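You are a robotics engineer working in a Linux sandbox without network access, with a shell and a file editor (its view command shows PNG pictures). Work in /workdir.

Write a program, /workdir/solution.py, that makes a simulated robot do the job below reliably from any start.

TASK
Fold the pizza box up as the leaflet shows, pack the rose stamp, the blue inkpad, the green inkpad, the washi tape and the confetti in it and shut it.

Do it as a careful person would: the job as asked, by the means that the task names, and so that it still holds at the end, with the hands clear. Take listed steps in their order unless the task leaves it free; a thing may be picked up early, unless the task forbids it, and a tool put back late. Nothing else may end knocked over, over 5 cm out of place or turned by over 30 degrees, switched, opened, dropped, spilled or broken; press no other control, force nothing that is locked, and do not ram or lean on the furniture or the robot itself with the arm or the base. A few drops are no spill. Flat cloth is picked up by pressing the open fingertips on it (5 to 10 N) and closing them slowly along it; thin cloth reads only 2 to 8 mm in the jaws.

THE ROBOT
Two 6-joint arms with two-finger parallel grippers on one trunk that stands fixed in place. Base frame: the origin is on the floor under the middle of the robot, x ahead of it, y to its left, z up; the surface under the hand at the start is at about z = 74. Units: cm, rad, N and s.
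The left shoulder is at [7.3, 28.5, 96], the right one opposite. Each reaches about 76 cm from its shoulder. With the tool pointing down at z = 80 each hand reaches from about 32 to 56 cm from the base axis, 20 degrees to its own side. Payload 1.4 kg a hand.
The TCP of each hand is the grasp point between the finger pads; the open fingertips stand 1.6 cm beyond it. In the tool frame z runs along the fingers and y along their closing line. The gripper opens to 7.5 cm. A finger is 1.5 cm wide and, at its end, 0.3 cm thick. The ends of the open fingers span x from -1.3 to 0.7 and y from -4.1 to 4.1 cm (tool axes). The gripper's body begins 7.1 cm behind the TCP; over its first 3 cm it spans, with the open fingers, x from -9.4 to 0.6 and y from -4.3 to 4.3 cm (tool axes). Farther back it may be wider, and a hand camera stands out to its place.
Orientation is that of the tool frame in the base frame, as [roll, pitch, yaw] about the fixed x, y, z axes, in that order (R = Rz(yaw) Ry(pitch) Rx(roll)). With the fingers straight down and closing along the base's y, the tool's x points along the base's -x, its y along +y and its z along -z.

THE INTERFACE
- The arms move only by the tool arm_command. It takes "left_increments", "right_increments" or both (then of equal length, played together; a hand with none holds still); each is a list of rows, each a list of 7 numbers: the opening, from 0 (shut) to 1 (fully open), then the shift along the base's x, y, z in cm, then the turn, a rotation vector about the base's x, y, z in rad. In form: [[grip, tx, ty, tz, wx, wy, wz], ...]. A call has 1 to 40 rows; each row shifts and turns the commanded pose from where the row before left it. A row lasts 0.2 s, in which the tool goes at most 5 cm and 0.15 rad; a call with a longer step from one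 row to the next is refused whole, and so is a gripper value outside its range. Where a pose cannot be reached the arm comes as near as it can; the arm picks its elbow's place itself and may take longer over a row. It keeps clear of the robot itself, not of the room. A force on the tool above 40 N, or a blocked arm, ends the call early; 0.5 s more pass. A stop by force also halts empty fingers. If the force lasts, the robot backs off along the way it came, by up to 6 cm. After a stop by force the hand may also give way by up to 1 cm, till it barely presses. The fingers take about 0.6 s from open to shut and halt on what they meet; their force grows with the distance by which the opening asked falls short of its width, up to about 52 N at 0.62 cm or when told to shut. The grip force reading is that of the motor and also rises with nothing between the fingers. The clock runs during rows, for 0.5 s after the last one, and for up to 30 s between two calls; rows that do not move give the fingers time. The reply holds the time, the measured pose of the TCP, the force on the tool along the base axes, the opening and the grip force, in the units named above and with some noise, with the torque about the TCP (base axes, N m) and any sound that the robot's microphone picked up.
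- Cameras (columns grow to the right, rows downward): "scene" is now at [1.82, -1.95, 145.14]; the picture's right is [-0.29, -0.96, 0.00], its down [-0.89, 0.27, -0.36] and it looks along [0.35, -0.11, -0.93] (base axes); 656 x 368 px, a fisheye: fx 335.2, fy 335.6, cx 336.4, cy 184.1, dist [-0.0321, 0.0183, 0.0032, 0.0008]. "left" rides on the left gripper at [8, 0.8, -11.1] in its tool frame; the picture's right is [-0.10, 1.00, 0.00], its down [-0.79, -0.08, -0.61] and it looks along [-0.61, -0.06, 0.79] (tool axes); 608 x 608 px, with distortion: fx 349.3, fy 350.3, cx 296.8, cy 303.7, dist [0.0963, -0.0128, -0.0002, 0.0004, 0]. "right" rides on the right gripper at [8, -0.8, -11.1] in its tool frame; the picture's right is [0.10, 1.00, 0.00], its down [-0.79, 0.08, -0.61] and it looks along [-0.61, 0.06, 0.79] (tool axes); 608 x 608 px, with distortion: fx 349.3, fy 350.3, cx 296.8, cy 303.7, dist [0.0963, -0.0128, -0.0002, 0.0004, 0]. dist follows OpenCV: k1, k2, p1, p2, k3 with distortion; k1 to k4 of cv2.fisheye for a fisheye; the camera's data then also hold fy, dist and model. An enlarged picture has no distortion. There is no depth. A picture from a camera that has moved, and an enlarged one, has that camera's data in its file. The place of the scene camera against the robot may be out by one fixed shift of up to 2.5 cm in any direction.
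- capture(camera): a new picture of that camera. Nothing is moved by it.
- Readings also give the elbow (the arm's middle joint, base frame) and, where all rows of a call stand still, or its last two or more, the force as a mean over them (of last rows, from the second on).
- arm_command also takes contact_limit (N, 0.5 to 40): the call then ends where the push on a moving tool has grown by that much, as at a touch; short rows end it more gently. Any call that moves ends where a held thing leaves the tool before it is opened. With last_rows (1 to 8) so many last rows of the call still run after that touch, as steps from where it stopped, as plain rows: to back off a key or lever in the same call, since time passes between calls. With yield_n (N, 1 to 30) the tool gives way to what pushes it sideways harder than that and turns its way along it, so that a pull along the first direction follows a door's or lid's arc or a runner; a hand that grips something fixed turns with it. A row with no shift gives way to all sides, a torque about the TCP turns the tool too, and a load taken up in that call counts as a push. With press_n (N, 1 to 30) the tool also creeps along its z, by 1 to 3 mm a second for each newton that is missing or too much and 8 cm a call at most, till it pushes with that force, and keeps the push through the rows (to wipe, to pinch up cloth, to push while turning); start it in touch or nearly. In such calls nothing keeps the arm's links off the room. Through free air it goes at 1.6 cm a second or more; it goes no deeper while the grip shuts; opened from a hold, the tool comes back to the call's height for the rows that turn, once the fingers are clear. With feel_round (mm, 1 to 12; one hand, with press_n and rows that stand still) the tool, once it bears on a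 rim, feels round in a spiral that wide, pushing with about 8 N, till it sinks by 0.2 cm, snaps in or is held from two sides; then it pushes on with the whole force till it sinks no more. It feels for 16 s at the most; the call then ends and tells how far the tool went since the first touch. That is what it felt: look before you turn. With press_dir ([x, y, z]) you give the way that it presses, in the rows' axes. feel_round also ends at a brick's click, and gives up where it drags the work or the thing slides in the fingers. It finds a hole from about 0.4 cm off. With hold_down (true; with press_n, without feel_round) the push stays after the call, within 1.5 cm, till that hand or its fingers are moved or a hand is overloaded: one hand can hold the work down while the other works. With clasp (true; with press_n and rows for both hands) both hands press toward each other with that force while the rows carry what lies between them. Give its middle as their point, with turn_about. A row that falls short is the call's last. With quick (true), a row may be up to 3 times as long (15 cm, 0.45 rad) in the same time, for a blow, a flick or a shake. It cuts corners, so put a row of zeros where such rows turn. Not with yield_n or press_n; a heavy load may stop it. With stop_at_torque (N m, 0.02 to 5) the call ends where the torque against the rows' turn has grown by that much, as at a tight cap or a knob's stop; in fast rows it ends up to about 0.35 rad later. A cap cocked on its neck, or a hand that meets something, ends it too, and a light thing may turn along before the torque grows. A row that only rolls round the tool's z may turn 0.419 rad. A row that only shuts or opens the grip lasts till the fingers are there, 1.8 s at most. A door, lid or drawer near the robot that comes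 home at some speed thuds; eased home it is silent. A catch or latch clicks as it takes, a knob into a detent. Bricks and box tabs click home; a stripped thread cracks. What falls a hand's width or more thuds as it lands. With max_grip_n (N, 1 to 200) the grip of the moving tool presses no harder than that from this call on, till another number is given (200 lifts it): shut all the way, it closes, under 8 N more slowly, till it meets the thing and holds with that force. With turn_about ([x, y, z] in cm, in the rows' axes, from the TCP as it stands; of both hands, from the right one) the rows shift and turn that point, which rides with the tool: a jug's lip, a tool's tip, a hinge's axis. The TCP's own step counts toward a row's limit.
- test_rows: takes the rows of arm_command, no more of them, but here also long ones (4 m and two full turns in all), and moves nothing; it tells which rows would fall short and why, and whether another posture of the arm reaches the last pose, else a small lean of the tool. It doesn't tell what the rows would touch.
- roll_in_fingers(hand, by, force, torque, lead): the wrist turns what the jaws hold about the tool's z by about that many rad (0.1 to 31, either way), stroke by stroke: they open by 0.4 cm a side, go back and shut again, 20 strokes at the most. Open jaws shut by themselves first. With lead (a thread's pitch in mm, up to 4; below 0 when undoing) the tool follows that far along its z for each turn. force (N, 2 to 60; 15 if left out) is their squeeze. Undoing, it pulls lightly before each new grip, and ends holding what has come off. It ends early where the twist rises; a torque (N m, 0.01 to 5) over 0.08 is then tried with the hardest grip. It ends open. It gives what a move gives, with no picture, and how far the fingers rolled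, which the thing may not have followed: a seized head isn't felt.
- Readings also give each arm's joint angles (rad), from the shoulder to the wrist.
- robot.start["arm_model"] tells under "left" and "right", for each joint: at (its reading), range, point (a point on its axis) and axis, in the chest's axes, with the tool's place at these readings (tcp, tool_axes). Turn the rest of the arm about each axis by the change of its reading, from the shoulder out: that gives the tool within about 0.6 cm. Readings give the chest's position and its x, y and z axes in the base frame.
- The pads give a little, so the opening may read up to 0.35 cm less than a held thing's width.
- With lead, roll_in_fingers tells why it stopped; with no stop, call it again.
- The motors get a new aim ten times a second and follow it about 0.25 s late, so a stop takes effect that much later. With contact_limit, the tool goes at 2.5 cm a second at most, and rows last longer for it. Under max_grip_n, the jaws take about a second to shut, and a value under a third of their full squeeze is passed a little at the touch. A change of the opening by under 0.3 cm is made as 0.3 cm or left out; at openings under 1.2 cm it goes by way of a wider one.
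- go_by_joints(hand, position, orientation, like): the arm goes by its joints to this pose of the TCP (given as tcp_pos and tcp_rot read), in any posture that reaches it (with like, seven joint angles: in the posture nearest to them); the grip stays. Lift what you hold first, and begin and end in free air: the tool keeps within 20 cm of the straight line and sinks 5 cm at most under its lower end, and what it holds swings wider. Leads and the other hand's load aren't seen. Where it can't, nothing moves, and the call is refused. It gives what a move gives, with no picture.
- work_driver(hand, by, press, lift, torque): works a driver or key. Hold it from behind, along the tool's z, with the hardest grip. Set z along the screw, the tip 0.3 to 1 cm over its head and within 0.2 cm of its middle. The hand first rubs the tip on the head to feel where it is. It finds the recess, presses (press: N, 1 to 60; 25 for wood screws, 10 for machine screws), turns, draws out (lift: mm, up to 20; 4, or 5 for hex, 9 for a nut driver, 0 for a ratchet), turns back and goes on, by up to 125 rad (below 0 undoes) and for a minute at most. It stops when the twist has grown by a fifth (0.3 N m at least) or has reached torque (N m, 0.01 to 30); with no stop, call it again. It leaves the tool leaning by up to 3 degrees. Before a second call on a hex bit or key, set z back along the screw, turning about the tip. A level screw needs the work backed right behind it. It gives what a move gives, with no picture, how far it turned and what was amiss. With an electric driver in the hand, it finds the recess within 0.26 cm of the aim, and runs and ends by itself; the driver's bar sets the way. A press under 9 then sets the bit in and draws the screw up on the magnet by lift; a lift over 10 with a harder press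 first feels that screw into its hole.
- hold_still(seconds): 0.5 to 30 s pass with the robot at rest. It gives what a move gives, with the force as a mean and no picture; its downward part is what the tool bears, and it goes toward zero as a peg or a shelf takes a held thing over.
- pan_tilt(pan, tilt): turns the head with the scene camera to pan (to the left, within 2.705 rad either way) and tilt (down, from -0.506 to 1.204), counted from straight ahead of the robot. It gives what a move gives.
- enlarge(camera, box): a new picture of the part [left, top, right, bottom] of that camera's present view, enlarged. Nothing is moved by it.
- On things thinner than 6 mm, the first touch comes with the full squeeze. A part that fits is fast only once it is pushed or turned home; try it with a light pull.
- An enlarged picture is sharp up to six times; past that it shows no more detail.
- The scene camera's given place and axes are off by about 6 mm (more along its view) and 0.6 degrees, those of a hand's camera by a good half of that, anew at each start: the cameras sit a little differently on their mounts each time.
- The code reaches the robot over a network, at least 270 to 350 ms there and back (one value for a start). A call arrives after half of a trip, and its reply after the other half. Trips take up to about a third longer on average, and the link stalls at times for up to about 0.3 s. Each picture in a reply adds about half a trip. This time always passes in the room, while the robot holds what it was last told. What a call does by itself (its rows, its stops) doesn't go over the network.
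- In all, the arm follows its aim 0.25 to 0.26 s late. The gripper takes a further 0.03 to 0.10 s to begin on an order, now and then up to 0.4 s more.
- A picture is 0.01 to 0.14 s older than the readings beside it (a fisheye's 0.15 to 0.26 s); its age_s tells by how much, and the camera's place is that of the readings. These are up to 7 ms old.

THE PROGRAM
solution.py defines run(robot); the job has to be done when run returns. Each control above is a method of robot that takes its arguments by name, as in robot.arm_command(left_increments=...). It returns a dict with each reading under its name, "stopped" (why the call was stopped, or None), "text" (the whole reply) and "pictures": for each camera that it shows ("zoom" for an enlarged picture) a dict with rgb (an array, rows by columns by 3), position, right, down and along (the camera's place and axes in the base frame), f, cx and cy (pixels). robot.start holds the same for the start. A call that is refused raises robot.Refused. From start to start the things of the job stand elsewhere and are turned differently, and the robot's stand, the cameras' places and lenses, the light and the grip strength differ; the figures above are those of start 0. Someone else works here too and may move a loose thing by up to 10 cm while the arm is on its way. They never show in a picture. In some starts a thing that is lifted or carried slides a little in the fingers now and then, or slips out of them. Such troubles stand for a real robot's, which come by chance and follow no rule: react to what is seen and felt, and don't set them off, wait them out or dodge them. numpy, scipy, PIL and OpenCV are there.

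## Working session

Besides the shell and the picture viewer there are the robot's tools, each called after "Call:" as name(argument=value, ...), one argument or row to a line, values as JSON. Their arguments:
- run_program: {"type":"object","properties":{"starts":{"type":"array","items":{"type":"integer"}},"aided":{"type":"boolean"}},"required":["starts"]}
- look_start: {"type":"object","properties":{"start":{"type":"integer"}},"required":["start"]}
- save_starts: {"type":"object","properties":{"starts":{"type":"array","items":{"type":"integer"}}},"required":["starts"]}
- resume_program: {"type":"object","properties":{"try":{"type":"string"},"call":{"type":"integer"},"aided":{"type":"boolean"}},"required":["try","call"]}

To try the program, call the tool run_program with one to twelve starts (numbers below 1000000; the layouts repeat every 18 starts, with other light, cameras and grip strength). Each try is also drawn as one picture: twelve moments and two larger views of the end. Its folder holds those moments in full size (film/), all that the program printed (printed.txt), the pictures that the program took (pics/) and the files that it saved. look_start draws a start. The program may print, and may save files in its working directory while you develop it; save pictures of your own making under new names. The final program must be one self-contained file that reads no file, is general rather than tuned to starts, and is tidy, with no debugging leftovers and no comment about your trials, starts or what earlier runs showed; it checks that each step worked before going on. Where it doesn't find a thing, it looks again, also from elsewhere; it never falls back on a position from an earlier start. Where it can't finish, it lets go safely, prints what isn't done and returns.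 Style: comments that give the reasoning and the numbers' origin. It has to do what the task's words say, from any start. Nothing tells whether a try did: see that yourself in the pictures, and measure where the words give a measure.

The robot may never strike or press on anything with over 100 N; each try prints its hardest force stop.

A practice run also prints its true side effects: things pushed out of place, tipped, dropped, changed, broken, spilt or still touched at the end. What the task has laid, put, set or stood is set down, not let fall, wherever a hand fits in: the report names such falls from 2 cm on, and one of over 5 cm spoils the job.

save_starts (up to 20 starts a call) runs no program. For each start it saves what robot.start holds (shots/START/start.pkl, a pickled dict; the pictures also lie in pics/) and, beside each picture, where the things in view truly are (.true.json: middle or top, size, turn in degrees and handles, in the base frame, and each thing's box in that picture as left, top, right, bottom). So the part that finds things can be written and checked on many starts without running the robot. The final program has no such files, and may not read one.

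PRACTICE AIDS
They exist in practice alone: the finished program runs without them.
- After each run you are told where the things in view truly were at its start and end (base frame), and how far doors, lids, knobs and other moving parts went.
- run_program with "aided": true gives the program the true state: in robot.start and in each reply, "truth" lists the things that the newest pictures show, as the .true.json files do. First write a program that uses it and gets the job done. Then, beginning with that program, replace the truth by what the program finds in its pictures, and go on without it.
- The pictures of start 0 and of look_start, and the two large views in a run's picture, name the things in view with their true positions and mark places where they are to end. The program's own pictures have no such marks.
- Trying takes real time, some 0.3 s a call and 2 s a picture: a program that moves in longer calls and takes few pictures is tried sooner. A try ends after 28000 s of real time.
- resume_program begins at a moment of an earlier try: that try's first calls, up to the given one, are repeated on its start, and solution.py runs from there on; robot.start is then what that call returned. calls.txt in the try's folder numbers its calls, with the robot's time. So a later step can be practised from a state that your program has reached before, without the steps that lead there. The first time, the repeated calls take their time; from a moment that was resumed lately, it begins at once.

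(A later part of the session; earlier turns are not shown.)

```bash
cd /workdir; cat src/a_base.py src/b_box.py src/c_vision.py
```

```text
import math
import re
from collections import namedtuple
from functools import lru_cache

import cv2
import numpy as np
from scipy import ndimage
from scipy.spatial import ConvexHull, cKDTree
from scipy.spatial.transform import Rotation

UP = np.array([0.0, 0.0, 1.0])
HANDS = ("left", "right")
TABLE = 74.0
TRAY_FLOOR, TRAY_RIM, GOODS_TOP = 0.4, 1.2, 2.4  # heights over the table
OPEN = 7.5  # the jaws' full opening
TIP = 1.6  # from the TCP to the fingers' ends


class Trouble(Exception):
    """A step did not go as planned; the caller backs off, looks and tries again."""


class Lost(Trouble):
    """The box is not where it was believed to be."""


class GiveUp(Exception):
    """A step has used up its tries."""


# ---------------------------------------------------------------- geometry

def unit(v):
    v = np.asarray(v, float)
    return v / np.maximum(np.linalg.norm(v, axis=-1, keepdims=True), 1e-12)


def cross(a, b):
    return np.array([a[1] * b[2] - a[2] * b[1], a[2] * b[0] - a[0] * b[2], a[0] * b[1] - a[1] * b[0]])


def dots(a, b):
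    return (a * b).sum(-1)


def sin(degrees):
    return math.sin(math.radians(degrees))


def cos(degrees):
    return math.cos(math.radians(degrees))


def distance(a, b):
    """The least distance between two sets of points."""
    return np.linalg.norm(np.atleast_2d(a)[:, None] - b, axis=2).min()


def turn(vector):
    """Rotation matrix of a rotation vector."""
    return cv2.Rodrigues(np.asarray(vector, float))[0]


def turn_of(matrix):
    """Rotation vector of a rotation matrix."""
    return Rotation.from_matrix(matrix).as_rotvec()


def angle_about(axis, a, b):
    """The angle (rad) about an axis that takes direction a to direction b."""
    return math.atan2(axis @ cross(a, b), a @ b - (axis @ a) * (axis @ b))


def axes(z, x):
    """Tool axes with the fingers along z and the camera side as near to x as can be."""
    z = unit(z)
    x = unit(np.asarray(x, float) - z * np.dot(x, z))
    return np.column_stack([x, cross(z, x), z])


def corners(xs, ys, zs):
    return np.array([(x, y, z) for x in xs for y in ys for z in zs], float)


def hand_parts(gap):
    """Convex parts of a hand in tool axes, from the fingers' ends: two fingers, housing, wrist, camera.

    The sizes are those of the robot's description; the fingers' taper (2.6 cm thick and 7.5 cm
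    deep at their root, straight on the camera's side) is as the hand cameras show it."""
    parts = [np.vstack([corners((-0.7, 0.5), (s * gap / 2, s * (gap / 2 + 0.3)), (0,)),
                        corners((-6.8, 0.7), (s * gap / 2, s * (gap / 2 + 2.6)), (-7.9,))]) for s in (-1, 1)]
    half = max(4.6, gap / 2 + 2.6)
    return parts + [corners((-9.4, 1.0), (-half, half), (-7.9, -12.0)), corners((-8.0, -0.5), (-3.5, 3.5), (-12.0, -23.0)),
                    corners((1.0, 10.5), (-2.2, 2.2), (-11.5, -15.5))]


@lru_cache(maxsize=None)
def hand_faces(gap):
    return [ConvexHull(part).equations for part in hand_parts(gap)]


def clearance(tip, R, gap, points):
    """About how far a hand is from the nearest of these points; negative if one is inside it."""
    local = (points - tip) @ R
    return min((local @ faces[:, :3].T + faces[:, 3]).max(1).min() for faces in hand_faces(round(gap * 2) / 2))


def hand_points(tip, R, gap):
    """Points on a hand's parts: their corners and the thirds between them."""
    return tip + np.vstack([((2 * part[:, None] + part) / 3).reshape(-1, 3) for part in hand_parts(gap)]) @ R.T


class Chain:
    """Kinematics of one arm, from robot.start["arm_model"], for the point between the fingers' ends."""

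    # Link masses (kg) of a light arm of this size; they only shape the sag that Belief learns.
    MASS = np.array([0.15, 1.24, 0.85, 0.46, 0.35, 0.55])

    def __init__(self, start, hand):
        model = start["arm_model"][hand]
        used = [i for i, (low, high) in enumerate(model["range"]) if high > low]
        chest, chest_axes = np.array(start["chest position"], float), np.array(start["chest axes"], float)
        self.at = np.array(model["at"])[used]
        self.low, self.high = np.array(model["range"])[used].T
        self.points = np.array(model["point"])[used] @ chest_axes + chest
        self.dirs = unit(np.array(model["axis"])[used] @ chest_axes)
        u, _, vt = np.linalg.svd((np.array(model["tool_axes"]) @ chest_axes).T)
        self.tool = u @ vt
        self.tip = np.array(model["tcp"]) @ chest_axes + chest + TIP * self.tool[:, 2]
        p, a = self.points, self.dirs
        self.wrist = p[5] + a[5] * ((p[4] - p[5]) @ a[5])  # where the last two axes meet
        self.upper, self.fore = p[2] - p[1], p[3] - p[2]
        self.bend = angle_about(a[2], self.upper, self.fore)
        self.handed = np.sign(a[4] @ cross(a[3], a[5]))
        self.low[2] = self.at[2] - self.bend + 0.15  # short of the stretched elbow, which is singular

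    def forward(self, q):
        """The tip, the tool axes, and each joint's point and axis at the joint angles q."""
        R, t = np.eye(3), np.zeros(3)
        points, dirs = np.empty((6, 3)), np.empty((6, 3))
        for i in range(6):
            points[i], dirs[i] = R @ self.points[i] + t, R @ self.dirs[i]
            step = turn(dirs[i] * (q[i] - self.at[i]))
            R, t = step @ R, step @ (t - points[i]) + points[i]
        return R @ self.tip + t, R @ self.tool, points, dirs

    def inverse(self, tip, R):
        """Joint angles (elbow up) for a pose; they lie beyond the ranges where it can't be reached.

        The wrist lies in the plane of the three pitch joints, which fixes the first joint; the
        tool's axis then fixes the wrist's joints, and the law of cosines the elbow."""
        p, a = self.points, self.dirs
        change = R @ self.tool.T
        wrist = tip + change @ (self.wrist - self.tip)
        swing = angle_about(a[0], self.wrist - p[0], wrist - p[0])
        back = turn(-swing * a[0])
        wrist, change = p[0] + back @ (wrist - p[0]), back @ change
        roll_axis = change @ a[5]
        pitch = angle_about(a[3], a[4], self.handed * cross(a[3], roll_axis))
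        pitched = turn(pitch * a[3])
        yaw = angle_about(a[4], a[5], pitched.T @ roll_axis)
        x = self.tool[:, 0]
        roll = angle_about(a[5], x, turn(-yaw * a[4]) @ pitched.T @ change @ x)
        span = wrist + pitched @ (p[3] - self.wrist) - p[1]
        upper, fore = self.upper @ self.upper, self.fore @ self.fore
        cosine = (span @ span - upper - fore) / (2 * math.sqrt(upper * fore))
        elbow = (math.acos(max(cosine, -1)) if cosine < 1 else 1 - cosine) - self.bend
        shoulder = angle_about(a[1], self.upper + turn(elbow * a[2]) @ self.fore, span)
        q = self.at + [swing, shoulder, elbow, pitch - shoulder - elbow, yaw, roll]
        middle = (self.low + self.high) / 2
        return middle + (q - middle + math.pi) % (2 * math.pi) - math.pi

    def room(self, q):
        """How far (rad) the nearest joint is from the end of its range; negative beyond it."""
        return float(np.minimum(q - self.low, self.high - q).min())

    def weight(self, q):
        """The torque (N m) of the arm's own weight on each joint."""
        _, R, p, a = self.forward(q)
        middles = np.vstack([p[0], (p[1:5] + p[2:6]) / 2, p[5] + 3 * R[:, 2]])
        return np.array([a[i] @ cross(self.MASS[i:] @ (middles[i:] - p[i]), -0.0981 * UP) for i in range(6)])


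# ---------------------------------------------------------------- the blank

# The blank, in its own frame: u across (right side at +u), v from the front wall toward the lid,
# origin under the middle of the bottom. Each panel: parent, a point on its crease, the crease's
# axis (a positive angle folds it up and in) and its outline as it lies flat.
CARD = 0.16
RIM_STEP = 0.5  # between the points by which an outline is compared with a picture


def _both(half):
    return half + [(-u, v) for u, v in reversed(half)]


def _panels():
    panels = {
        "bottom": (None, None, None, _both([(8.13, -7.06), (8.13, 7.06)])),
        "front": ("bottom", (0, -7.06), (-1, 0), _both([(8.2, -12.3), (8.2, -7.06)])),
        "top": ("front", (0, -12.23), (-1, 0), _both([(7.9, -12.81), (7.9, -12.23)])),
        "inner": ("top", (0, -12.81), (-1, 0), _both(
            [(2.7, -17.9), (2.95, -18.17), (6.05, -18.17), (6.3, -17.9), (7.6, -17.9), (7.88, -12.81)])),
        "back": ("bottom", (0, 7.06), (1, 0), _both([(8.15, 7.06), (8.15, 12.3)])),
        "lid": ("back", (0, 12.2), (1, 0), _both([(7.78, 12.2), (7.78, 25.5)])),
        "flap": ("lid", (0, 25.4), (1, 0), _both([(7.3, 25.4), (6.1, 29.95)])),
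    }
    for s, name in ((-1, "L"), (1, "R")):
        def mirrored(points):
            return [(s * u, v) for u, v in points][::s]
        panels["side" + name] = ("bottom", (s * 8.13, 0), (0, -s), mirrored(
            [(8.13, -6.88), (13.3, -6.88), (13.3, 6.88), (8.13, 6.88)]))
        ear = [(8.4, 6.78), (13.15, 6.78), (13.15, 10.75), (12.15, 12.75), (8.4, 12.75)]
        panels["earB" + name] = ("side" + name, (0, 6.78), (1, 0), mirrored(ear))
        panels["earF" + name] = ("side" + name, (0, -6.78), (-1, 0), mirrored([(u, -v) for u, v in ear[::-1]]))
        panels["wing" + name] = ("lid", (s * 7.66, 0), (0, -s), mirrored(
            [(7.66, 12.85), (8.55, 13.0), (9.45, 13.55), (10.35, 14.5), (11.25, 15.85), (12.15, 17.6),
             (12.15, 23.3), (7.66, 25.0)]))
    return panels


PANELS = _panels()
NAMES = list(PANELS)
INDEX = {name: k for k, name in enumerate(NAMES)}
OUTLINES = [np.array(PANELS[name][3], np.float32) for name in NAMES]


def _carried():
    """CARRIED[k, j]: panel k turns with the crease of panel j."""
    carried = np.zeros((len(NAMES), len(NAMES)))
    for k, name in enumerate(NAMES[1:], 1):
        carried[k] = carried[INDEX[PANELS[name][0]]]
        carried[k, k] = 1
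    return carried


def _sides(outline):
    """Each side of an anticlockwise outline: its start, its run and its outward direction."""
    run = np.roll(outline, -1, 0) - outline
    return outline, run, unit(run[:, ::-1] * (1, -1))


def _rim():
    """Points along all outlines: panel, place, outward direction, and whether the edge is a cut one."""
    rim = []
    for k, name in enumerate(NAMES):
        kin = [OUTLINES[INDEX[n]] for n in NAMES if PANELS[n][0] == name or n == PANELS[name][0]]
        for start, run, out in zip(*_sides(OUTLINES[k])):
            count = int(np.linalg.norm(run) / RIM_STEP)
            for point in start + run * (np.arange(count)[:, None] + 0.5) / max(count, 1):
                cut = all(cv2.pointPolygonTest(o, tuple(point + 0.1 * out), False) < 0 for o in kin)
                rim.append((k, [*point, CARD / 2], [*out, 0.0], cut))
    return [np.array(column) for column in zip(*rim)]


CARRIED = _carried()
HULLS = [_sides(cv2.convexHull(outline)[:, 0]) for outline in OUTLINES]
RIM_PANEL, RIM_POINT, RIM_OUT, RIM_CUT = _rim()
PIVOTS = np.array([[*(PANELS[name][1] or (0, 0)), CARD / 2] for name in NAMES])
CREASES = np.array([[*(PANELS[name][2] or (0, 0)), 0.0] for name in NAMES])


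class Shape:
    """The blank at a place (x, y, yaw in rad) with its creases at given angles (degrees, as NAMES).

    R[k] and t[k] take the flat points of panel k to the base frame."""

    def __init__(self, place, angles):
        self.R, self.t = np.empty((len(NAMES), 3, 3)), np.empty((len(NAMES), 3))
        self.R[0], self.t[0] = turn(place[2] * UP), (place[0], place[1], TABLE)
        for k, name in enumerate(NAMES[1:], 1):
            parent = INDEX[PANELS[name][0]]
            fold = turn(math.radians(angles[k]) * CREASES[k])
            self.R[k] = self.R[parent] @ fold
            self.t[k] = self.R[parent] @ (PIVOTS[k] - fold @ PIVOTS[k]) + self.t[parent]

    def outline(self, k):
        return np.c_[OUTLINES[k], np.full(len(OUTLINES[k]), CARD / 2)] @ self.R[k].T + self.t[k]

    def rim(self):
        """The rim's points, with their outward directions and their panels' normals."""
        R = self.R[RIM_PANEL]
        return (np.einsum("nij,nj->ni", R, RIM_POINT) + self.t[RIM_PANEL],
                np.einsum("nij,nj->ni", R, RIM_OUT), R[:, :, 2])

    def points(self):
        """Points all over the card: the rim, and the rim drawn in toward each panel's middle."""
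        rim = self.rim()[0]
        middles = np.array([self.outline(k).mean(0) for k in range(len(NAMES))])[RIM_PANEL]
        return np.vstack([rim[::2], ((rim + middles) / 2)[::4]])

    def hits(self, eye, points):
        """For each line of sight and panel, how far behind the point it meets that panel (inf: nowhere)."""
        rays = points - eye
        length = np.linalg.norm(rays, axis=1)
        behind = np.full((len(points), len(NAMES)), np.inf)
        for k, (start, _, out) in enumerate(HULLS):
            origin, local = (eye - self.t[k]) @ self.R[k], rays @ self.R[k]
            share = (CARD / 2 - origin[2]) / np.where(np.abs(local[:, 2]) < 1e-6, 1e-6, local[:, 2])
            spot = origin[:2] + share[:, None] * local[:, :2]
            inside = (share > 0) & (spot @ out.T <= dots(start, out)).all(1)
            behind[inside, k] = ((share - 1) * length)[inside]
        return behind


# ---------------------------------------------------------------- pictures

class View:
    """A picture with its camera; R's columns are the picture's right, down and along."""

    def __init__(self, picture):
        self.rgb = picture["rgb"]
        self.p = np.array(picture["position"], float)
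        u, _, vt = np.linalg.svd(np.column_stack([picture[k] for k in ("right", "down", "along")]))
        self.R = u @ vt
        self.f = np.array([picture["f"], picture.get("fy", picture["f"])], float)
        self.c = np.array([picture["cx"], picture["cy"]], float)
        self.model, self.dist = picture.get("model"), picture.get("dist")
        self.size = np.array(self.rgb.shape[1::-1])
        self.hidden = np.zeros(self.rgb.shape[:2], np.uint8)  # where the robot is in the way

    def project(self, points):
        X, Y, Z = np.moveaxis((np.asarray(points, float) - self.p) @ self.R, -1, 0)
        if self.model == "fisheye":
            r = np.maximum(np.hypot(X, Y), 1e-9)
            t = np.arctan2(r, Z)
            k = self.dist
            scale = t * (1 + k[0] * t**2 + k[1] * t**4 + k[2] * t**6 + k[3] * t**8) / r
            x, y = X * scale, Y * scale
        else:
            Z = np.maximum(Z, 0.3)
            x, y = X / Z, Y / Z
            if self.model == "radial":
                k1, k2, p1, p2, k3 = self.dist
                r2 = np.minimum(x * x + y * y, 2.0)  # the polynomial holds only within the picture
                s = 1 + k1 * r2 + k2 * r2**2 + k3 * r2**3
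                x, y = (x * s + 2 * p1 * x * y + p2 * (r2 + 2 * x * x),
                        y * s + p1 * (r2 + 2 * y * y) + 2 * p2 * x * y)
        return np.stack([x, y], -1) * self.f + self.c

    def hide(self, points, margin):
        """Mark the convex part with these corners, and a margin in pixels, as hidden."""
        points = points[(points - self.p) @ self.R[:, 2] > 1.5]
        if len(points) > 2:
            hull = cv2.convexHull(np.clip(self.project(points), -3000, 3000).astype(np.int32))
            cv2.fillPoly(self.hidden, [hull], 1)
            cv2.polylines(self.hidden, [hull], True, 1, 2 * margin)

    def shows(self, pixels):
        """Which of these pixels lie in the picture, and clear of the robot."""
        inside = ((pixels > 4) & (pixels < self.size - 5)).all(-1)
        x, y = np.moveaxis(np.clip(pixels, 0, self.size - 1).astype(int), -1, 0)
        return inside & (self.hidden[y, x] == 0)


def redness(rgb):
    """0.45 to 0.65 on the card in light or shade, under 0.15 on its cut edges and on all else nearby."""
    return (rgb[..., 0] - rgb[..., 1]) / (rgb[..., 0] + rgb[..., 1] + 12)


class Edges:
    """The steps in a picture that have red card on their redder side, filed by place and direction."""

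    TURNED = 45.0  # a step turned by one rad is as unlike as one that lies this many pixels away
    KIND = 10.0  # and so much for card against card in place of card against something else

    def __init__(self, view):
        rgb = cv2.GaussianBlur(view.rgb.astype(np.float32), (0, 0), 1.1)
        excess = rgb[..., 0] - rgb[..., 1]
        level = (cv2.dilate(excess, np.ones((7, 7))).clip(0) + 40) / 150  # steps in the shade count as much
        gx, gy = (cv2.Sobel(excess, cv2.CV_32F, *order) / level for order in ((1, 0), (0, 1)))
        y, x = np.nonzero(cv2.Canny(gx.astype(np.int16), gy.astype(np.int16), 20, 36, L2gradient=True))
        down = -unit(np.c_[gx[y, x], gy[y, x]])
        place = np.c_[x, y].astype(float)
        red = redness(rgb)
        inner, outer = (ndimage.map_coordinates(red, (place + s * down).T[::-1], order=1, mode="nearest")
                        for s in (-2.5, 2.5))
        keep = (inner > 0.27) & view.shows(place)
        self.place, self.down = place[keep], down[keep]
        contrast = np.clip(1.3 * (1 - outer[keep] / inner[keep]), 0, 1)
        self.tree = cKDTree(np.c_[self.place, self.TURNED * self.down, self.KIND * contrast])

    def match(self, pixels, normals, contrast):
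        """For each expected step, the offset to the likest one seen and how unlike it is otherwise."""
        if len(self.place) == 0 or len(pixels) == 0:
            return np.zeros(len(pixels)), np.full(len(pixels), 1e3)
        far, k = self.tree.query(np.c_[pixels, self.TURNED * normals, self.KIND * contrast])
        either = np.flatnonzero(contrast == 0)  # between two faces of card either one may be the brighter
        far2, k2 = self.tree.query(np.c_[pixels, -self.TURNED * normals, contrast][either])
        better = far2 < far[either]
        far[either[better]], k[either[better]] = far2[better], k2[better]
        offset = dots(self.place[k] - pixels, normals)
        return offset, np.sqrt(np.maximum(far**2 - offset**2, 0))


def expected_edges(shape, view):
    """The steps that a shape should show: panel, point, direction across (away from the red), contrast.

    A face's outline shows against the room, against its own pale cut edge, or by a change of
    shade against another panel. A cut edge's far border shows where card lies behind it."""
    point, out, normal = shape.rim()
    ray = unit(point - view.p)
    facing = -dots(normal, ray)
    strip = RIM_CUT & (-dots(out, ray) > 0.3)
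    near = np.sign(facing)[:, None] * normal
    across = unit(np.cross(np.cross(normal, out), ray))
    across *= np.sign(dots(across, np.where(strip[:, None], -near, out)))[:, None]
    seen = view.shows(view.project(point)) & (ray @ view.R[:, 2] > 0.3)
    first, second = np.flatnonzero(seen & (strip | (np.abs(facing) > 0.12))), np.flatnonzero(seen & strip)
    both, sign = np.r_[first, second], np.r_[np.ones(len(first)), -np.ones(len(second))][:, None]
    point, across = point[both] + sign * near[both] * CARD / 2, sign * across[both]
    panel, strip, rows = RIM_PANEL[both], strip[both], np.arange(len(both))

    inner, outer = shape.hits(view.p, point - 0.2 * across), shape.hits(view.p, point + 0.25 * across)
    outer[rows, panel] = np.inf
    inner_gap, outer_gap = inner.min(1), outer.min(1)
    red_inside = np.isfinite(inner_gap) & ((inner.argmin(1) == panel) | (strip & (inner_gap > -0.3)))
    other = shape.R[outer.argmin(1), :, 2]
    shaded = (outer_gap > -0.8) & ((np.abs(dots(other, normal[both])) < 0.8) | (outer_gap > 1.5))
    bare = np.isinf(outer_gap)
    keep = red_inside & (bare | np.where(strip, outer_gap > 0.6, shaded))
    contrast = np.where(bare, 1.0, np.where(strip, 0.7, 0.0))
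    along = np.cross(normal, out)[both]
    return panel[keep], point[keep], across[keep], along[keep], contrast[keep]


Match = namedtuple("Match", "offset unlike weight slopes panel pixels across")


def match_shape(shape, view, edges):
    """Lay a shape over a picture. For each expected step: the offset to the one seen and its
    unlikeness (cm), a weight, and how the step moves with a shift and a turn (rad) of the whole
    and with each crease (degrees)."""
    panel, point, across, along, contrast = expected_edges(shape, view)
    pixels = view.project(point)
    spread = np.stack([(view.project(point + 0.01 * e) - pixels) * 100 for e in np.eye(3)], -1)
    run, step = np.einsum("nij,nj->ni", spread, along), np.einsum("nij,nj->ni", spread, across)
    normals = unit(run[:, ::-1] * (1, -1))
    normals *= np.sign(dots(normals, step))[:, None]
    scale = np.maximum(dots(normals, step), 1e-3)  # pixels a cm
    offset, unlike = edges.match(pixels, normals, contrast)
    slope = np.einsum("ni,nij->nj", normals, spread) / scale[:, None]
    pivots = np.einsum("kij,kj->ki", shape.R, PIVOTS) + shape.t
    creases = np.einsum("kij,kj->ki", shape.R, CREASES)
    moment = np.cross(point, slope)
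    by_crease = (moment @ creases.T + slope @ np.cross(pivots, creases).T) * CARRIED[panel] * math.pi / 180
    weight = np.minimum(np.linalg.norm(run, axis=1) / scale, 1) * np.where(contrast > 0, 1, 0.4)
    slopes = np.c_[slope, np.cross(point - shape.t[0], slope), by_crease]
    return Match(offset / scale, np.maximum(unlike - 9, 0) / scale, weight, slopes, panel, pixels, normals / scale[:, None])


def shared_weights(m):
    """The weights of a match, shared out where several expected steps claim the same one in the picture."""
    apart = m.pixels[None] - m.pixels[:, None]
    across, along = (np.abs(np.einsum("ijk,ik->ij", apart, way)) for way in (m.across, m.across[:, ::-1] * (1, -1)))
    same = (unit(m.across) @ unit(m.across).T > 0.7) * np.clip(2 - across / 0.2, 0, 1) * np.clip(1 - along / RIM_STEP, 0, 1)
    return m.weight / np.maximum(same @ m.weight, 1)


def finger_end(view, guess):
    """The pixel of a finger's end near a guess, or None unless it stands dark against a light ground."""
    x, y = np.round(guess).astype(int) - (30, 30)
    light = cv2.GaussianBlur(view.rgb[y:y + 75, x:x + 61].max(2).astype(np.float32), (0, 0), 0.7)
    light = cv2.resize(light, None, fx=4, fy=4, interpolation=cv2.INTER_LINEAR)
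    finger, ground = np.percentile(light[-60:], 20), np.percentile(light[:120], 15)
    if ground < finger + 35:
        return None
    labels, _ = ndimage.label(light < (finger + ground) / 2)
    dark = labels == np.bincount(labels[-1], minlength=2)[1:].argmax() + 1
    top = dark.any(1).argmax()
    if top == 0 or not 20 < dark[top + 16].sum() < 56:  # 4 pixels down it is about 9 wide
        return None
    return np.array([x + np.nonzero(dark[top:top + 16])[1].mean() / 4, y + top / 4]) - 0.375


CELL = 0.4  # cm a pixel of the map of the table
MAP_X, MAP_Y = np.arange(8, 84, CELL), np.arange(-60, 80, CELL)


def cells(points):
    """Column and row of the map for places on the table."""
    return (np.asarray(points)[..., 1::-1] - (MAP_Y[0], MAP_X[0])) / CELL


def from_above(view, height=0.0):
    """The picture laid flat on a level at this height over the table, and where it shows anything."""
    pixels = view.project(np.stack(np.broadcast_arrays(MAP_X[:, None], MAP_Y, TABLE + height), -1))
    flat = cv2.remap(view.rgb, pixels.astype(np.float32), None, cv2.INTER_LINEAR)
    return flat.astype(np.float32), view.shows(pixels)


def silhouette(shape, view):
    """The cells of the map that the box covers as this camera sees it."""
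    mask = np.zeros((len(MAP_X), len(MAP_Y)), np.uint8)
    for k in range(len(NAMES)):
        rays = shape.outline(k) - view.p
        cv2.fillPoly(mask, [np.round(cells(view.p + rays * (TABLE - view.p[2]) / rays[:, 2:])).astype(np.int32)], 1)
    return mask


def distance_to(mask):
    return ndimage.distance_transform_edt(mask == 0) * CELL


def search_box(view, angles, yaws):
    """The place where the box's silhouette covers most red and has least of it round it."""
    flat, shown = from_above(view)
    red = np.where(redness(flat) > 0.28, 1, -1).astype(np.float32) * shown
    middle = len(MAP_X) // 2, len(MAP_Y) // 2 - 30  # about where the box is worked on
    best = -np.inf, None
    for yaw in yaws:
        stamp = silhouette(Shape((MAP_X[middle[0]], MAP_Y[middle[1]], yaw), angles), view).astype(np.float32)
        stamp = 2 * stamp - cv2.dilate(stamp, np.ones((9, 9)))
        score = cv2.filter2D(red, -1, stamp, anchor=middle[::-1], borderType=cv2.BORDER_CONSTANT)
        row, column = np.unravel_index(score.argmax(), score.shape)
        best = max(best, (score.max(), (MAP_X[row], MAP_Y[column], yaw)), key=lambda found: found[0])
    return best[1]


class Table:
    """How far the table reaches, and what stands on it besides the box: tray, leaflet and shirts."""

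    def __init__(self, view, shape):
        flat, shown = from_above(view)
        tone = np.log(cv2.GaussianBlur(flat, (0, 0), 1) + 5)
        tone = np.dstack([tone[..., 0] - tone[..., 1], tone[..., 0]])  # how warm, and how bright in red
        from_box = distance_to(silhouette(shape, view))
        box = from_box < 1.0

        # The table's own tone is a smooth function of the place, fitted to the cells that are like it.
        x, y = np.meshgrid(np.linspace(-1, 1, len(MAP_X)), np.linspace(-1, 1, len(MAP_Y)), indexing="ij")
        terms = np.dstack([np.ones_like(x), x, y, x * x, x * y, y * y])
        off = tone - np.median(tone[shown & ~box & (from_box < 6)], 0)
        for _ in range(4):
            like = shown & ~box & (np.abs(off) < (0.035, 0.15)).all(2)
            off = tone - terms @ np.linalg.lstsq(terms[like], tone[like], rcond=None)[0]
        labels, _ = ndimage.label(ndimage.binary_opening(shown & (np.abs(off) < (0.06, 0.45)).all(2) | box, iterations=3))
        bare = np.argwhere(labels == np.bincount(labels[box]).argmax())[:, ::-1].astype(np.int32)
        table = cv2.fillConvexPoly(np.zeros(box.shape, np.uint8), cv2.convexHull(bare), 1) > 0

        # White is about 0.08 warmer than the table and 0.25 brighter; half of that parts the two.
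        things = table & shown & ~box & (np.abs(off[..., 0]) / 0.08 + off[..., 1] / 0.25 > 1)
        things = ndimage.binary_opening(ndimage.binary_fill_holes(things), iterations=2)
        labels, count = ndimage.label(things)
        points = []
        for k in range(1, count + 1):
            part = labels == k
            if part.sum() * CELL**2 < 40:
                things &= ~part
            elif part[-1].any() and np.ptp(MAP_Y[part.any(0)]) > 35:
                # The leaflet, 42 by 30 cm, leans back at 60 degrees from its near edge.
                columns = np.flatnonzero(part.any(0))[::3]
                foot = np.c_[MAP_X[part[:, columns].argmax(0)], MAP_Y[columns], np.full(len(columns), TABLE)]
                points += [foot + up * np.array([cos(60), 0, sin(60)]) for up in np.arange(0, 30, 1.5)]
            else:
                rows, columns = np.nonzero(part[::3, ::3])
                heights = np.where(distance_to(~part)[3 * rows, 3 * columns] < 2, TRAY_RIM, GOODS_TOP)
                points.append(np.c_[MAP_X[3 * rows], MAP_Y[3 * columns], TABLE + heights])
        self.points = np.vstack(points + [np.empty((0, 3))])
        self.free = distance_to(things) - distance_to(~things)
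        self.inside = distance_to(~table) - distance_to(table)

    def colour(self, view):
        """The bare table's colour in a picture."""
        flat, shown = from_above(view)
        bare = shown & (self.free > 1.5) & (self.inside > 2) & (redness(flat) < 0.1)
        if bare.sum() < 30:
            raise Trouble("no bare table is in view")
        return np.median(flat[bare], 0)

    @staticmethod
    def lookup(field, points):
        return ndimage.map_coordinates(field, np.moveaxis(cells(points), -1, 0)[::-1], order=1, mode="nearest")
```

```bash
cd /workdir; cat src/d_belief.py src/e_arms.py
```

```text
# ---------------------------------------------------------------- what is where

class Belief:
    """The box's place and angles, and the errors of the arms and cameras, as one Kalman filter.

    The readings are degrees off, and differently so in each posture. But a picture of the box
    tells where the hand is against the box, which is what a fold needs. So each joint gets an
    error of five terms (constant, linear, square, sag, and one that holds only near the posture
    of the last picture), and each picture corrects these along with the box."""

    MIDDLE = np.array([0.0, 0.8, 1.3, 0.8, 1.57, 0.0])  # a usual working posture
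    SAG = np.radians([0.03, 0.03, 0.03, 0.6, 0.6, 0.6])  # rad a N m
    LOCAL = np.radians([0.25, 0.2, 0.3, 0.4, 0.4, 0.4])
    PLACE, SCENE = np.arange(3), np.arange(3, 9)
    JOINTS = {"left": np.arange(9, 39).reshape(6, 5), "right": np.arange(45, 75).reshape(6, 5)}
    MOUNT = {"left": np.arange(39, 45), "right": np.arange(75, 81)}

    def __init__(self, chains):
        self.chains = chains
        self.x = np.zeros(81)
        spread = np.zeros(81)
        spread[self.SCENE] = [1.5] * 3 + [0.012] * 3  # the stated errors of the cameras
        for hand in HANDS:
            spread[self.JOINTS[hand]] = np.c_[np.full(6, 0.04), np.full(6, 0.02), np.full(6, 0.005), self.SAG, self.LOCAL]
            spread[self.MOUNT[hand]] = [0.3] * 3 + [0.007] * 3
            self.x[self.JOINTS[hand][:, 3]] = self.SAG
        self.P = np.diag(spread**2)
        self.put_box((40, 15, 0))  # a mere seed; the box is searched for all over the table
        self.last_posture = {hand: self.MIDDLE for hand in HANDS}
        self.angles, self.doubt = np.zeros(len(NAMES)), np.full(len(NAMES), 0.3)
        self.fixed = np.zeros(len(NAMES), bool)
        self.score = 0.0  # of the last fit to a picture

    @property
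    def place(self):
        return self.x[self.PLACE]

    def shape(self):
        return Shape(self.place, self.angles)

    def memory(self):
        return [part.copy() for part in (self.x, self.P, self.angles, self.doubt)]

    def recall(self, memory):
        self.x, self.P, self.angles, self.doubt = (part.copy() for part in memory)

    def angle(self, name):
        return self.angles[INDEX[name]]

    def expect(self, name, angle, doubt):
        self.angles[INDEX[name]], self.doubt[INDEX[name]] = angle, doubt

    def fix(self, angles):
        """These creases are locked at these angles from now on."""
        for name, angle in angles.items():
            self.expect(name, angle, 0.3)
            self.fixed[INDEX[name]] = True

    def relax(self, doubt, folded=3):
        """No loose crease that has been folded so far is known to better than this; they creep."""
        self.doubt = np.where((self.angles > folded) & ~self.fixed, np.maximum(self.doubt, doubt), self.doubt)

    def loosen(self, shift, degrees):
        """The box may have slid and turned by about so much."""
        self.P[self.PLACE, self.PLACE] += np.array([shift, shift, math.radians(degrees)]) ** 2

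    def terms(self, hand, q):
        off = q - self.MIDDLE
        near = math.exp(-np.sum((q - self.last_posture[hand]) ** 2 * (4, 4, 2, 0.5, 0.5, 0.1)))
        return np.c_[np.ones(6), off, off**2, self.chains[hand].weight(q), np.full(6, near)]

    def joint_error(self, hand, q):
        return dots(self.terms(hand, q), self.x[self.JOINTS[hand]])

    def arm(self, hand, q):
        """Chain.forward for where the arm truly is when it reads q."""
        return self.chains[hand].forward(q + self.joint_error(hand, q))

    def put_box(self, place):
        """Forget where the box was; it is now about here."""
        self.x[self.PLACE] = place
        self.P[self.PLACE] = self.P[:, self.PLACE] = 0
        self.loosen(1.5, 4)

    def take_in(self, H, surprise, noise):
        """The Kalman step for a measurement that depends on the state by H."""
        gain = self.P @ H.T @ np.linalg.inv(H @ self.P @ H.T + noise**2 * np.eye(len(H)))
        self.x += gain @ surprise
        self.P -= gain @ H @ self.P

    def arrive(self, hand, q):
        """The arm is in a new posture, so the local part of its error has partly faded."""
        near, local = self.terms(hand, q)[0, 4], self.JOINTS[hand][:, 4]
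        self.x[local] *= near
        self.P[local] *= near
        self.P[:, local] *= near
        self.P[local, local] += (1.05 - near**2) * self.LOCAL**2
        self.last_posture[hand] = q

    def touch(self, hand, q, point, height):
        """This point of a hand is known to lie at this height."""
        _, _, points, dirs = self.arm(hand, q)
        self.arrive(hand, q)
        H = np.zeros((1, len(self.x)))
        H[0, self.JOINTS[hand]] = np.cross(dirs, point - points)[:, 2:] * self.terms(hand, q)
        self.take_in(H, [height - point[2]], 0.08)

    def see_fingers(self, view, hand, posture):
        """Find how a hand's camera truly sits from where the open fingers' ends show. False if they don't."""
        tip, R, _, _ = self.chains[hand].forward(posture.q)
        ends = tip + corners((0.5,), (-posture.gap / 2 - 0.22, posture.gap / 2 + 0.22), (0,)) @ R.T
        mount = self.MOUNT[hand]

        def pixels(error):
            return view.project(view.p + (ends - view.p - R @ error[:3]) @ turn(R @ error[3:]))

        guess = pixels(self.x[mount])
        found = [finger_end(view, pixel) for pixel in guess]
        if any(pixel is None for pixel in found) or np.abs(found - guess).max() > 25:
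            return False
        H = np.zeros((4, len(self.x)))
        H[:, mount] = np.column_stack([(pixels(self.x[mount] + 1e-3 * e) - guess).ravel() * 1e3 for e in np.eye(6)])
        self.take_in(H, (found - guess).ravel(), 1.0)
        return True

    def camera(self, view, camera, postures):
        """Put a view's camera where it is believed to be and mark what the robot hides in it.

        Returns a function that places the camera for any state, and the matrix by which errors
        of the state show as a shift and turn of the box in this picture."""
        middle = np.array([*self.place[:2], TABLE])
        H = np.zeros((6, len(self.x)))
        H[[0, 1, 5], self.PLACE] = 1
        if camera == "scene":
            mount, p0, R0, frame = self.SCENE, view.p, view.R, np.eye(3)

            def put(x):
                view.p, view.R = p0 + x[mount[:3]], turn(x[mount[3:]]) @ R0
        else:
            q, chain, joints, mount = postures[camera].q, self.chains[camera], self.JOINTS[camera], self.MOUNT[camera]
            self.arrive(camera, q)
            terms = self.terms(camera, q)
            tip, frame, points, dirs = chain.forward(q)
            p0, R0 = frame.T @ (view.p - tip), frame.T @ view.R
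            H[:, joints] = -np.vstack([np.cross(dirs, middle - points).T, dirs.T])[:, :, None] * terms

            def put(x):
                tip, R, _, _ = chain.forward(q + dots(terms, x[joints]))
                view.p, view.R = tip + R @ (p0 + x[mount[:3]]), R @ turn(x[mount[3:]]) @ R0
        put(self.x)
        H[:3, mount[:3]] = -frame
        H[:, mount[3:]] = -np.vstack([np.cross(frame.T, middle - view.p).T, frame])

        for hand, posture in postures.items():
            tip, R, points, _ = self.arm(hand, posture.q)
            parts = hand_parts(posture.gap)
            for part in parts[:3] if hand == camera else parts:
                view.hide(tip + part @ R.T, 8)
            if hand != camera:
                ball = corners(*[(-3.2, 3.2)] * 3)
                for a, b in zip(points[1:5], points[2:]):
                    view.hide(np.vstack([a + ball, b + ball]), 4)
        return put, H

    def see(self, view, camera, postures, share=0.55):
        """Fit the box to a picture and take that in; not so, and False, unless this share of its edges is found."""
        put, H = self.camera(view, camera, postures)
        edges = Edges(view)
        S = H @ self.P @ H.T
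        spread = self.P @ H.T @ np.linalg.inv(S)  # the likeliest change of state for a shift and turn
        prior = np.diag(np.r_[np.zeros(6), self.doubt**-2])
        prior[:6, :6] = np.linalg.inv(S)

        def overlay(z):
            x = self.x + spread @ z[:6]
            put(x)
            return match_shape(Shape(x[self.PLACE], self.angles + z[6:]), view, edges)

        def settle(z, reaches):
            """Gauss-Newton steps in which edges farther off than the reach (cm) count less and less."""
            for reach in reaches:
                m = overlay(z)
                # Neighbouring points share their errors, so each counts as if good to 2 mm only.
                w = m.weight / (1 + (m.offset**2 + m.unlike**2) / reach**2) ** 2 / max(0.2, reach) ** 2
                told = m.slopes.T @ (w[:, None] * m.slopes)
                z = z + np.linalg.solve(told + prior, m.slopes.T @ (w * m.offset) - prior @ z)
            m = overlay(z)
            weight, found = shared_weights(m), np.exp(-(m.offset**2 + m.unlike**2) / 0.17**2)
            return weight @ (found - 0.35) - z @ prior @ z / 2, z, told, weight @ found, weight.sum()

        def best_of(fits):
            return max(fits, key=lambda fit: fit[0])

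        coarse, fine = (1.5, 1.0, 0.7, 0.5, 0.35), (0.3, 0.2, 0.15, 0.12)
        zero = np.zeros(len(prior))
        best = best_of([settle(zero, coarse + fine), settle(zero, (0.5,) + fine)])
        for k in np.argsort(-self.doubt)[:np.sum(self.doubt > 4.5)]:
            # A crease that may be far from its expected angle is tried at many, 8 degrees apart.
            count = int(2.5 * self.doubt[k] / 8)
            starts = np.tile(best[1], (2 * count + 1, 1))
            starts[:, 6 + k] = 8 * np.arange(-count, count + 1)
            other = best_of([settle(z, (0.5, 0.3)) for z in starts if -6 < self.angles[k] + z[6 + k] < 185])
            best = best_of([best, settle(other[1], fine)])
        self.score, z, told, found, expected = best
        self.fit = found, expected
        if found < 15 or found < share * expected:
            put(self.x)
            return False
        after = np.linalg.inv(told + prior)
        self.x += spread @ z[:6]
        self.P -= spread @ (S - after[:6, :6]) @ spread.T
        self.angles = self.angles + z[6:]
        self.doubt = np.sqrt(np.diag(after)[6:])
        put(self.x)
        return True


# ---------------------------------------------------------------- moving the arms

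# Where the middle of the fingers' ends is to be, with the force (N) and moment (N cm) to give there.
Pose = namedtuple("Pose", "tip R gap force moment", defaults=(np.zeros(3), np.zeros(3)))
Posture = namedtuple("Posture", "q gap")

# The robot's own platform ends 16 cm ahead, 12 to 15 cm over the table; the arms stand on it.
BODY = np.vstack([corners((8, 12, 16), np.arange(-42, 43, 2), (86, 89)),
                  corners((6, 11), (-35, -30, -25, 25, 30, 35), (92, 96, 100))])
NOTHING = np.array([[0.0, 0.0, -100.0]])  # a point that is in no hand's way


def raised(pose, height):
    """The same pose, higher up and with no push."""
    return Pose(pose.tip + height * UP, pose.R, pose.gap)


def other(hand):
    return HANDS[1 - HANDS.index(hand)]


LAST_EASE = [0]


def first_good(options, rating, enough):
    """The first option that rates well enough, or else the first that rates about as well as any."""
    tried = []
    for option in options:
        tried.append((rating(option), option))
        if tried[-1][0] > enough:
            break
    best = max(rate for rate, _ in tried)
    LAST_EASE[0], option = next(pair for pair in tried if pair[0] >= best - 0.025)
    return option


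class Arms:
    """Moves the hands to true poses. The joints are springs, so a push is asked for by aiming past it."""

    STIFFNESS = np.array([80.0, 80.0, 80.0, 10.0, 10.0, 10.0])  # N m a rad, from pressing on the table
    FRICTION = np.array([2.3, 6.0, 3.5, 4.0, 4.0, 4.5]) * 1e-3  # rad that each joint trails its aim

    def __init__(self, robot):
        self.robot = robot
        self.chains = {hand: Chain(robot.start, hand) for hand in HANDS}
        self.belief = Belief(self.chains)
        self.clutter = np.empty((0, 3))  # points on the leaflet, the tray and all else on the table
        self.heard = ""
        self.carrying = False
        self.astray = set()  # hands whose move the robot has cut short
        self.shy = 0.0  # cm more to keep from the robot itself, once it has done that
        self.posture = {}
        self.read(robot.start)
        self.gap = {hand: min(OPEN, self.posture[hand].gap) for hand in HANDS}
        self.bias = {hand: np.zeros(6) for hand in HANDS}
        self.aim, self.sent, self.slip = {}, {}, {}
        self.start_over()

    def read(self, reply):
        self.reply = reply
        for hand in HANDS:
            R = Rotation.from_euler("xyz", reply[hand + "_tcp_rot"]).as_matrix()
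            q = self.chains[hand].inverse(np.array(reply[hand + "_tcp_pos"]) + TIP * R[:, 2], R)
            self.posture[hand] = Posture(q, reply[hand + "_finger_gap"])
        self.heard += "".join(line for line in reply["text"].splitlines() if line.startswith("heard"))

    def start_over(self):
        """At the start and after a stop, the commanded pose is the measured one."""
        for hand in HANDS:
            self.aim[hand] = self.sent[hand] = self.posture[hand].q
            self.slip[hand] = np.zeros(6)

    def pose(self, hand):
        tip, R, _, _ = self.belief.arm(hand, self.posture[hand].q)
        return Pose(tip, R, self.gap[hand])

    def trim(self, hand):
        """With the hand at rest in free air, take out part of its lag; all of it, if that is no mere friction."""
        lag = self.aim[hand] - self.posture[hand].q
        self.bias[hand] = self.bias[hand] + np.where(np.abs(lag) > 0.025, 0.8, 0.3) * lag

    def joints(self, hand, pose):
        """The joint angles to aim at for a true pose and push."""
        chain = self.chains[hand]
        true = chain.inverse(pose.tip, pose.R)
        q = true - self.belief.joint_error(hand, true - self.belief.joint_error(hand, true))
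        _, _, points, dirs = chain.forward(true)
        torque = (np.cross(dirs, pose.tip - points) @ pose.force + dirs @ pose.moment) / 100
        return q + torque * (1 / self.STIFFNESS + Belief.SAG)

    def ease(self, hand, poses, avoid=NOTHING):
        """How comfortably the hand takes all these poses: the least room (rad) in a joint's range,
        with 10 cm of space round the hand counting as one rad."""
        chain, least = self.chains[hand], np.inf
        for pose in poses:
            # The robot keeps the pose that is aimed at clear of itself, and takes the camera and
            # the forearm for about 6 cm in radius.
            q = self.joints(hand, pose)
            tip, R, joints, _ = chain.forward(q)
            own = min(clearance(tip, R, pose.gap, BODY) - 1, distance(tip + R @ (9, 0, -13.5), BODY) - 6,
                      distance(np.linspace(joints[2], joints[3], 8), avoid) - 6)
            near = self.clutter[np.abs(self.clutter - pose.tip).max(1) < 20]
            bulk = pose.tip + np.vstack(hand_parts(pose.gap)[2:]) @ pose.R.T
            space = min(own - self.shy, clearance(*pose[:3], np.vstack([near, avoid])), bulk[:, 2].min() - TABLE)
            least = min(least, chain.room(q), space / 10)
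            if least < -0.3:
                break
        return least

    def choose(self, hand, options, poses_for, avoid=NOTHING, enough=0.1):
        """The first option whose poses the hand takes with ease."""
        return first_good(options, lambda option: self.ease(hand, poses_for(option), avoid), enough)

    def between(self, hand, q0, q1, step):
        """Postures from q0 to q1 that keep a row to this many cm and under the 0.15 rad allowed."""
        count = 1
        while True:
            qs = q0 + (q1 - q0) * np.linspace(0, 1, count + 1)[:, None]
            poses = [self.chains[hand].forward(q)[:2] for q in qs]
            worst = max(max(np.linalg.norm(b[0] - a[0]) / step, np.linalg.norm(turn_of(b[1] @ a[1].T)) / 0.125)
                        for a, b in zip(poses, poses[1:]))
            if worst <= 1:
                return qs[1:]
            count = max(count + 1, int(count * worst))

    def nearest(self, hand, pose):
        """The joint angles to aim at for a pose. Where the shoulder, elbow or wrist would pass
        its range, the hand leans about its tip, which so keeps its place."""
        chain, q = self.chains[hand], self.joints(hand, pose)
        low, high, axis = chain.low + 0.03, chain.high - 0.03, chain.forward(q)[3][1]
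        for lean in sorted(np.arange(-25, 26) * 0.02, key=abs):
            leaned = self.joints(hand, pose._replace(R=turn(lean * axis) @ pose.R))
            if ((low <= leaned) & (leaned <= high))[1:4].all():
                return np.clip(leaned, low, high)
        return np.clip(q, low, high)

    def track(self, hand, poses, step, beyond=0.25):
        """Postures, one a row, through these poses, which may lie so many rad beyond a joint's range."""
        track = [Posture(self.aim[hand], self.gap[hand])]
        for pose in poses:
            if self.chains[hand].room(self.joints(hand, pose)) < -beyond:
                raise Trouble(f"the {hand} hand can't reach {np.round(pose.tip, 1)}")
            qs = self.between(hand, track[-1].q, self.nearest(hand, pose), step)
            track += map(Posture, qs, np.linspace(track[-1].gap, pose.gap, len(qs) + 1)[1:])
        return track[1:]

    def row(self, hand, posture):
        """The row that takes a hand on to a posture. Each joint is aimed ahead by its friction."""
        chain = self.chains[hand]
        self.slip[hand] = np.clip(self.slip[hand] + (posture.q - self.aim[hand]) / 0.005, -1, 1)
        q = np.clip(posture.q + self.slip[hand] * self.FRICTION + self.bias[hand], chain.low + 0.01, chain.high - 0.01)
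        tip0, R0, _, _ = chain.forward(self.sent[hand])
        while True:
            tip, R, _, _ = chain.forward(q)
            shift, spin = tip - tip0 - TIP * (R[:, 2] - R0[:, 2]), turn_of(R @ R0.T)
            if np.linalg.norm(shift) < 4.95 and np.linalg.norm(spin) < 0.149:
                break
            q = q + 0.1 * (self.sent[hand] - q)  # too long after a new trim or a stop; the next row catches up
        self.aim[hand], self.sent[hand], self.gap[hand] = posture.q, q, posture.gap
        return [float(x) for x in (np.clip(posture.gap / OPEN, 0, 1), *shift, *spin)]

    def play(self, tracks, hold=0, squeeze=None):
        """Run one track a hand, then stand for some rows.

        Card that slides along both pads makes the robot stop as if it had lost a load. Unless
        a hand does carry something, both go on from there."""
        count, done = max(map(len, tracks.values())) + hold, 0
        options = {} if squeeze is None else {"max_grip_n": squeeze}
        while done < count:
            batch = range(done, min(done + 40, count))
            rows = {hand + "_increments": [self.row(hand, track[min(i, len(track) - 1)]) for i in batch]
                    for hand, track in tracks.items()}
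            try:
                self.read(self.robot.arm_command(**rows, **options))
            except self.robot.Refused as refusal:
                self.astray.update(tracks)
                raise Trouble(str(refusal))
            done, stop = batch.stop, self.reply["stopped"]
            if stop:
                tracks = {hand: tracks.get(hand, [Posture(self.aim[hand], self.gap[hand])]) for hand in HANDS}
                self.start_over()
                slid = re.search(r"row (\d+).*held thing left", stop)
                if self.carrying or not slid:
                    raise Trouble(stop)
                done, count = batch.start + int(slid[1]) - 1, count + 1
            elif "out of reach" in self.reply["text"]:
                self.astray.update(tracks)
                self.shy = min(self.shy + 1, 3)
                raise Trouble("a pose is out of reach")

    def move(self, hand, *poses, step=4.0, hold=0, squeeze=None):
        self.play({hand: self.track(hand, poses, step)}, hold, squeeze)

    def grip(self, hand, gap, squeeze, hold=4):
        """Work the jaws alone; they take about a second under a set squeeze."""
        self.play({hand: [Posture(self.aim[hand], gap)]}, hold, squeeze)
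        return self.posture[hand].gap

    def route(self, hand, goal, things):
        """A track to a pose that keeps clear of these points, the table, the body and the other hand.

        It is the straight one in the joints if that will do, else one that rises or draws back
        first and comes down or in at the end. Nearness at either end can't be helped."""
        if hand in self.astray:  # in free air it lies only its usual lag from the pose that is commanded
            self.astray.remove(hand)
            self.aim[hand], self.sent[hand] = self.posture[hand].q, self.posture[hand].q + self.bias[hand]
        here = self.pose(hand)
        partner = self.pose(other(hand))
        points = np.vstack([things, BODY, hand_points(*partner[:3])])

        def space(tip, R, gap):
            return min(clearance(tip, R, gap, points), hand_points(tip, R, gap)[:, 2].min() - TABLE)

        def ways(pose):
            return [[]] + [[Pose(pose.tip + length * way, pose.R, pose.gap)] for length in (4, 8, 13)
                           for way in (UP, -pose.R[:, 2])]

        ends = [(pose.tip, space(*pose[:3])) for pose in (here, goal)]
        vias = [a + b for a in ways(here) for b in ways(goal)]
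        vias.sort(key=lambda via: sum(np.linalg.norm(b.tip - a.tip) for a, b in zip([here] + via, via + [goal])))
        home = self.lookout(hand, here.gap)
        vias += [a + [home] + b for a in ways(here)[3:] for b in ways(goal)[3:]]
        best = -np.inf, None
        for via in vias:
            if via and self.ease(hand, via) < 0:
                continue
            track = self.track(hand, via + [goal], 4.2)
            margin = np.inf
            for q, gap in track:
                tip, R, _, _ = self.belief.arm(hand, q)
                wanted = min(2.0, *(near - 0.3 + 0.15 * np.linalg.norm(tip - end) for end, near in ends))
                margin = min(margin, space(tip, R, gap) - wanted)
                if margin < best[0]:
                    break
            best = max(best, (margin, track), key=lambda pair: pair[0])
            if margin >= 0:
                break
        if best[0] < -0.5:
            self.note("ROUTE", hand, best[0], [near for _, near in ends])
        return best[1]

    @staticmethod
    def lookout(hand, gap):
        """A pose high up in front of the arm, from which everything else can be reached."""
        s = 1 if hand == "left" else -1
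        return Pose(np.array([34.0, 26.0 * s, 99.0]), axes((0.35, 0, -1), (-1, 0, 0)), gap)

    @staticmethod
    def parking(hand):
        """A pose out to the side, where the arm hides nothing of the work from the head's camera."""
        s = 1 if hand == "left" else -1
        return Pose(np.array([24.0, 50.0 * s, 98.0]), axes((0.15, 0.15 * s, -1), (-0.7, -0.7 * s, 0)), OPEN)
```

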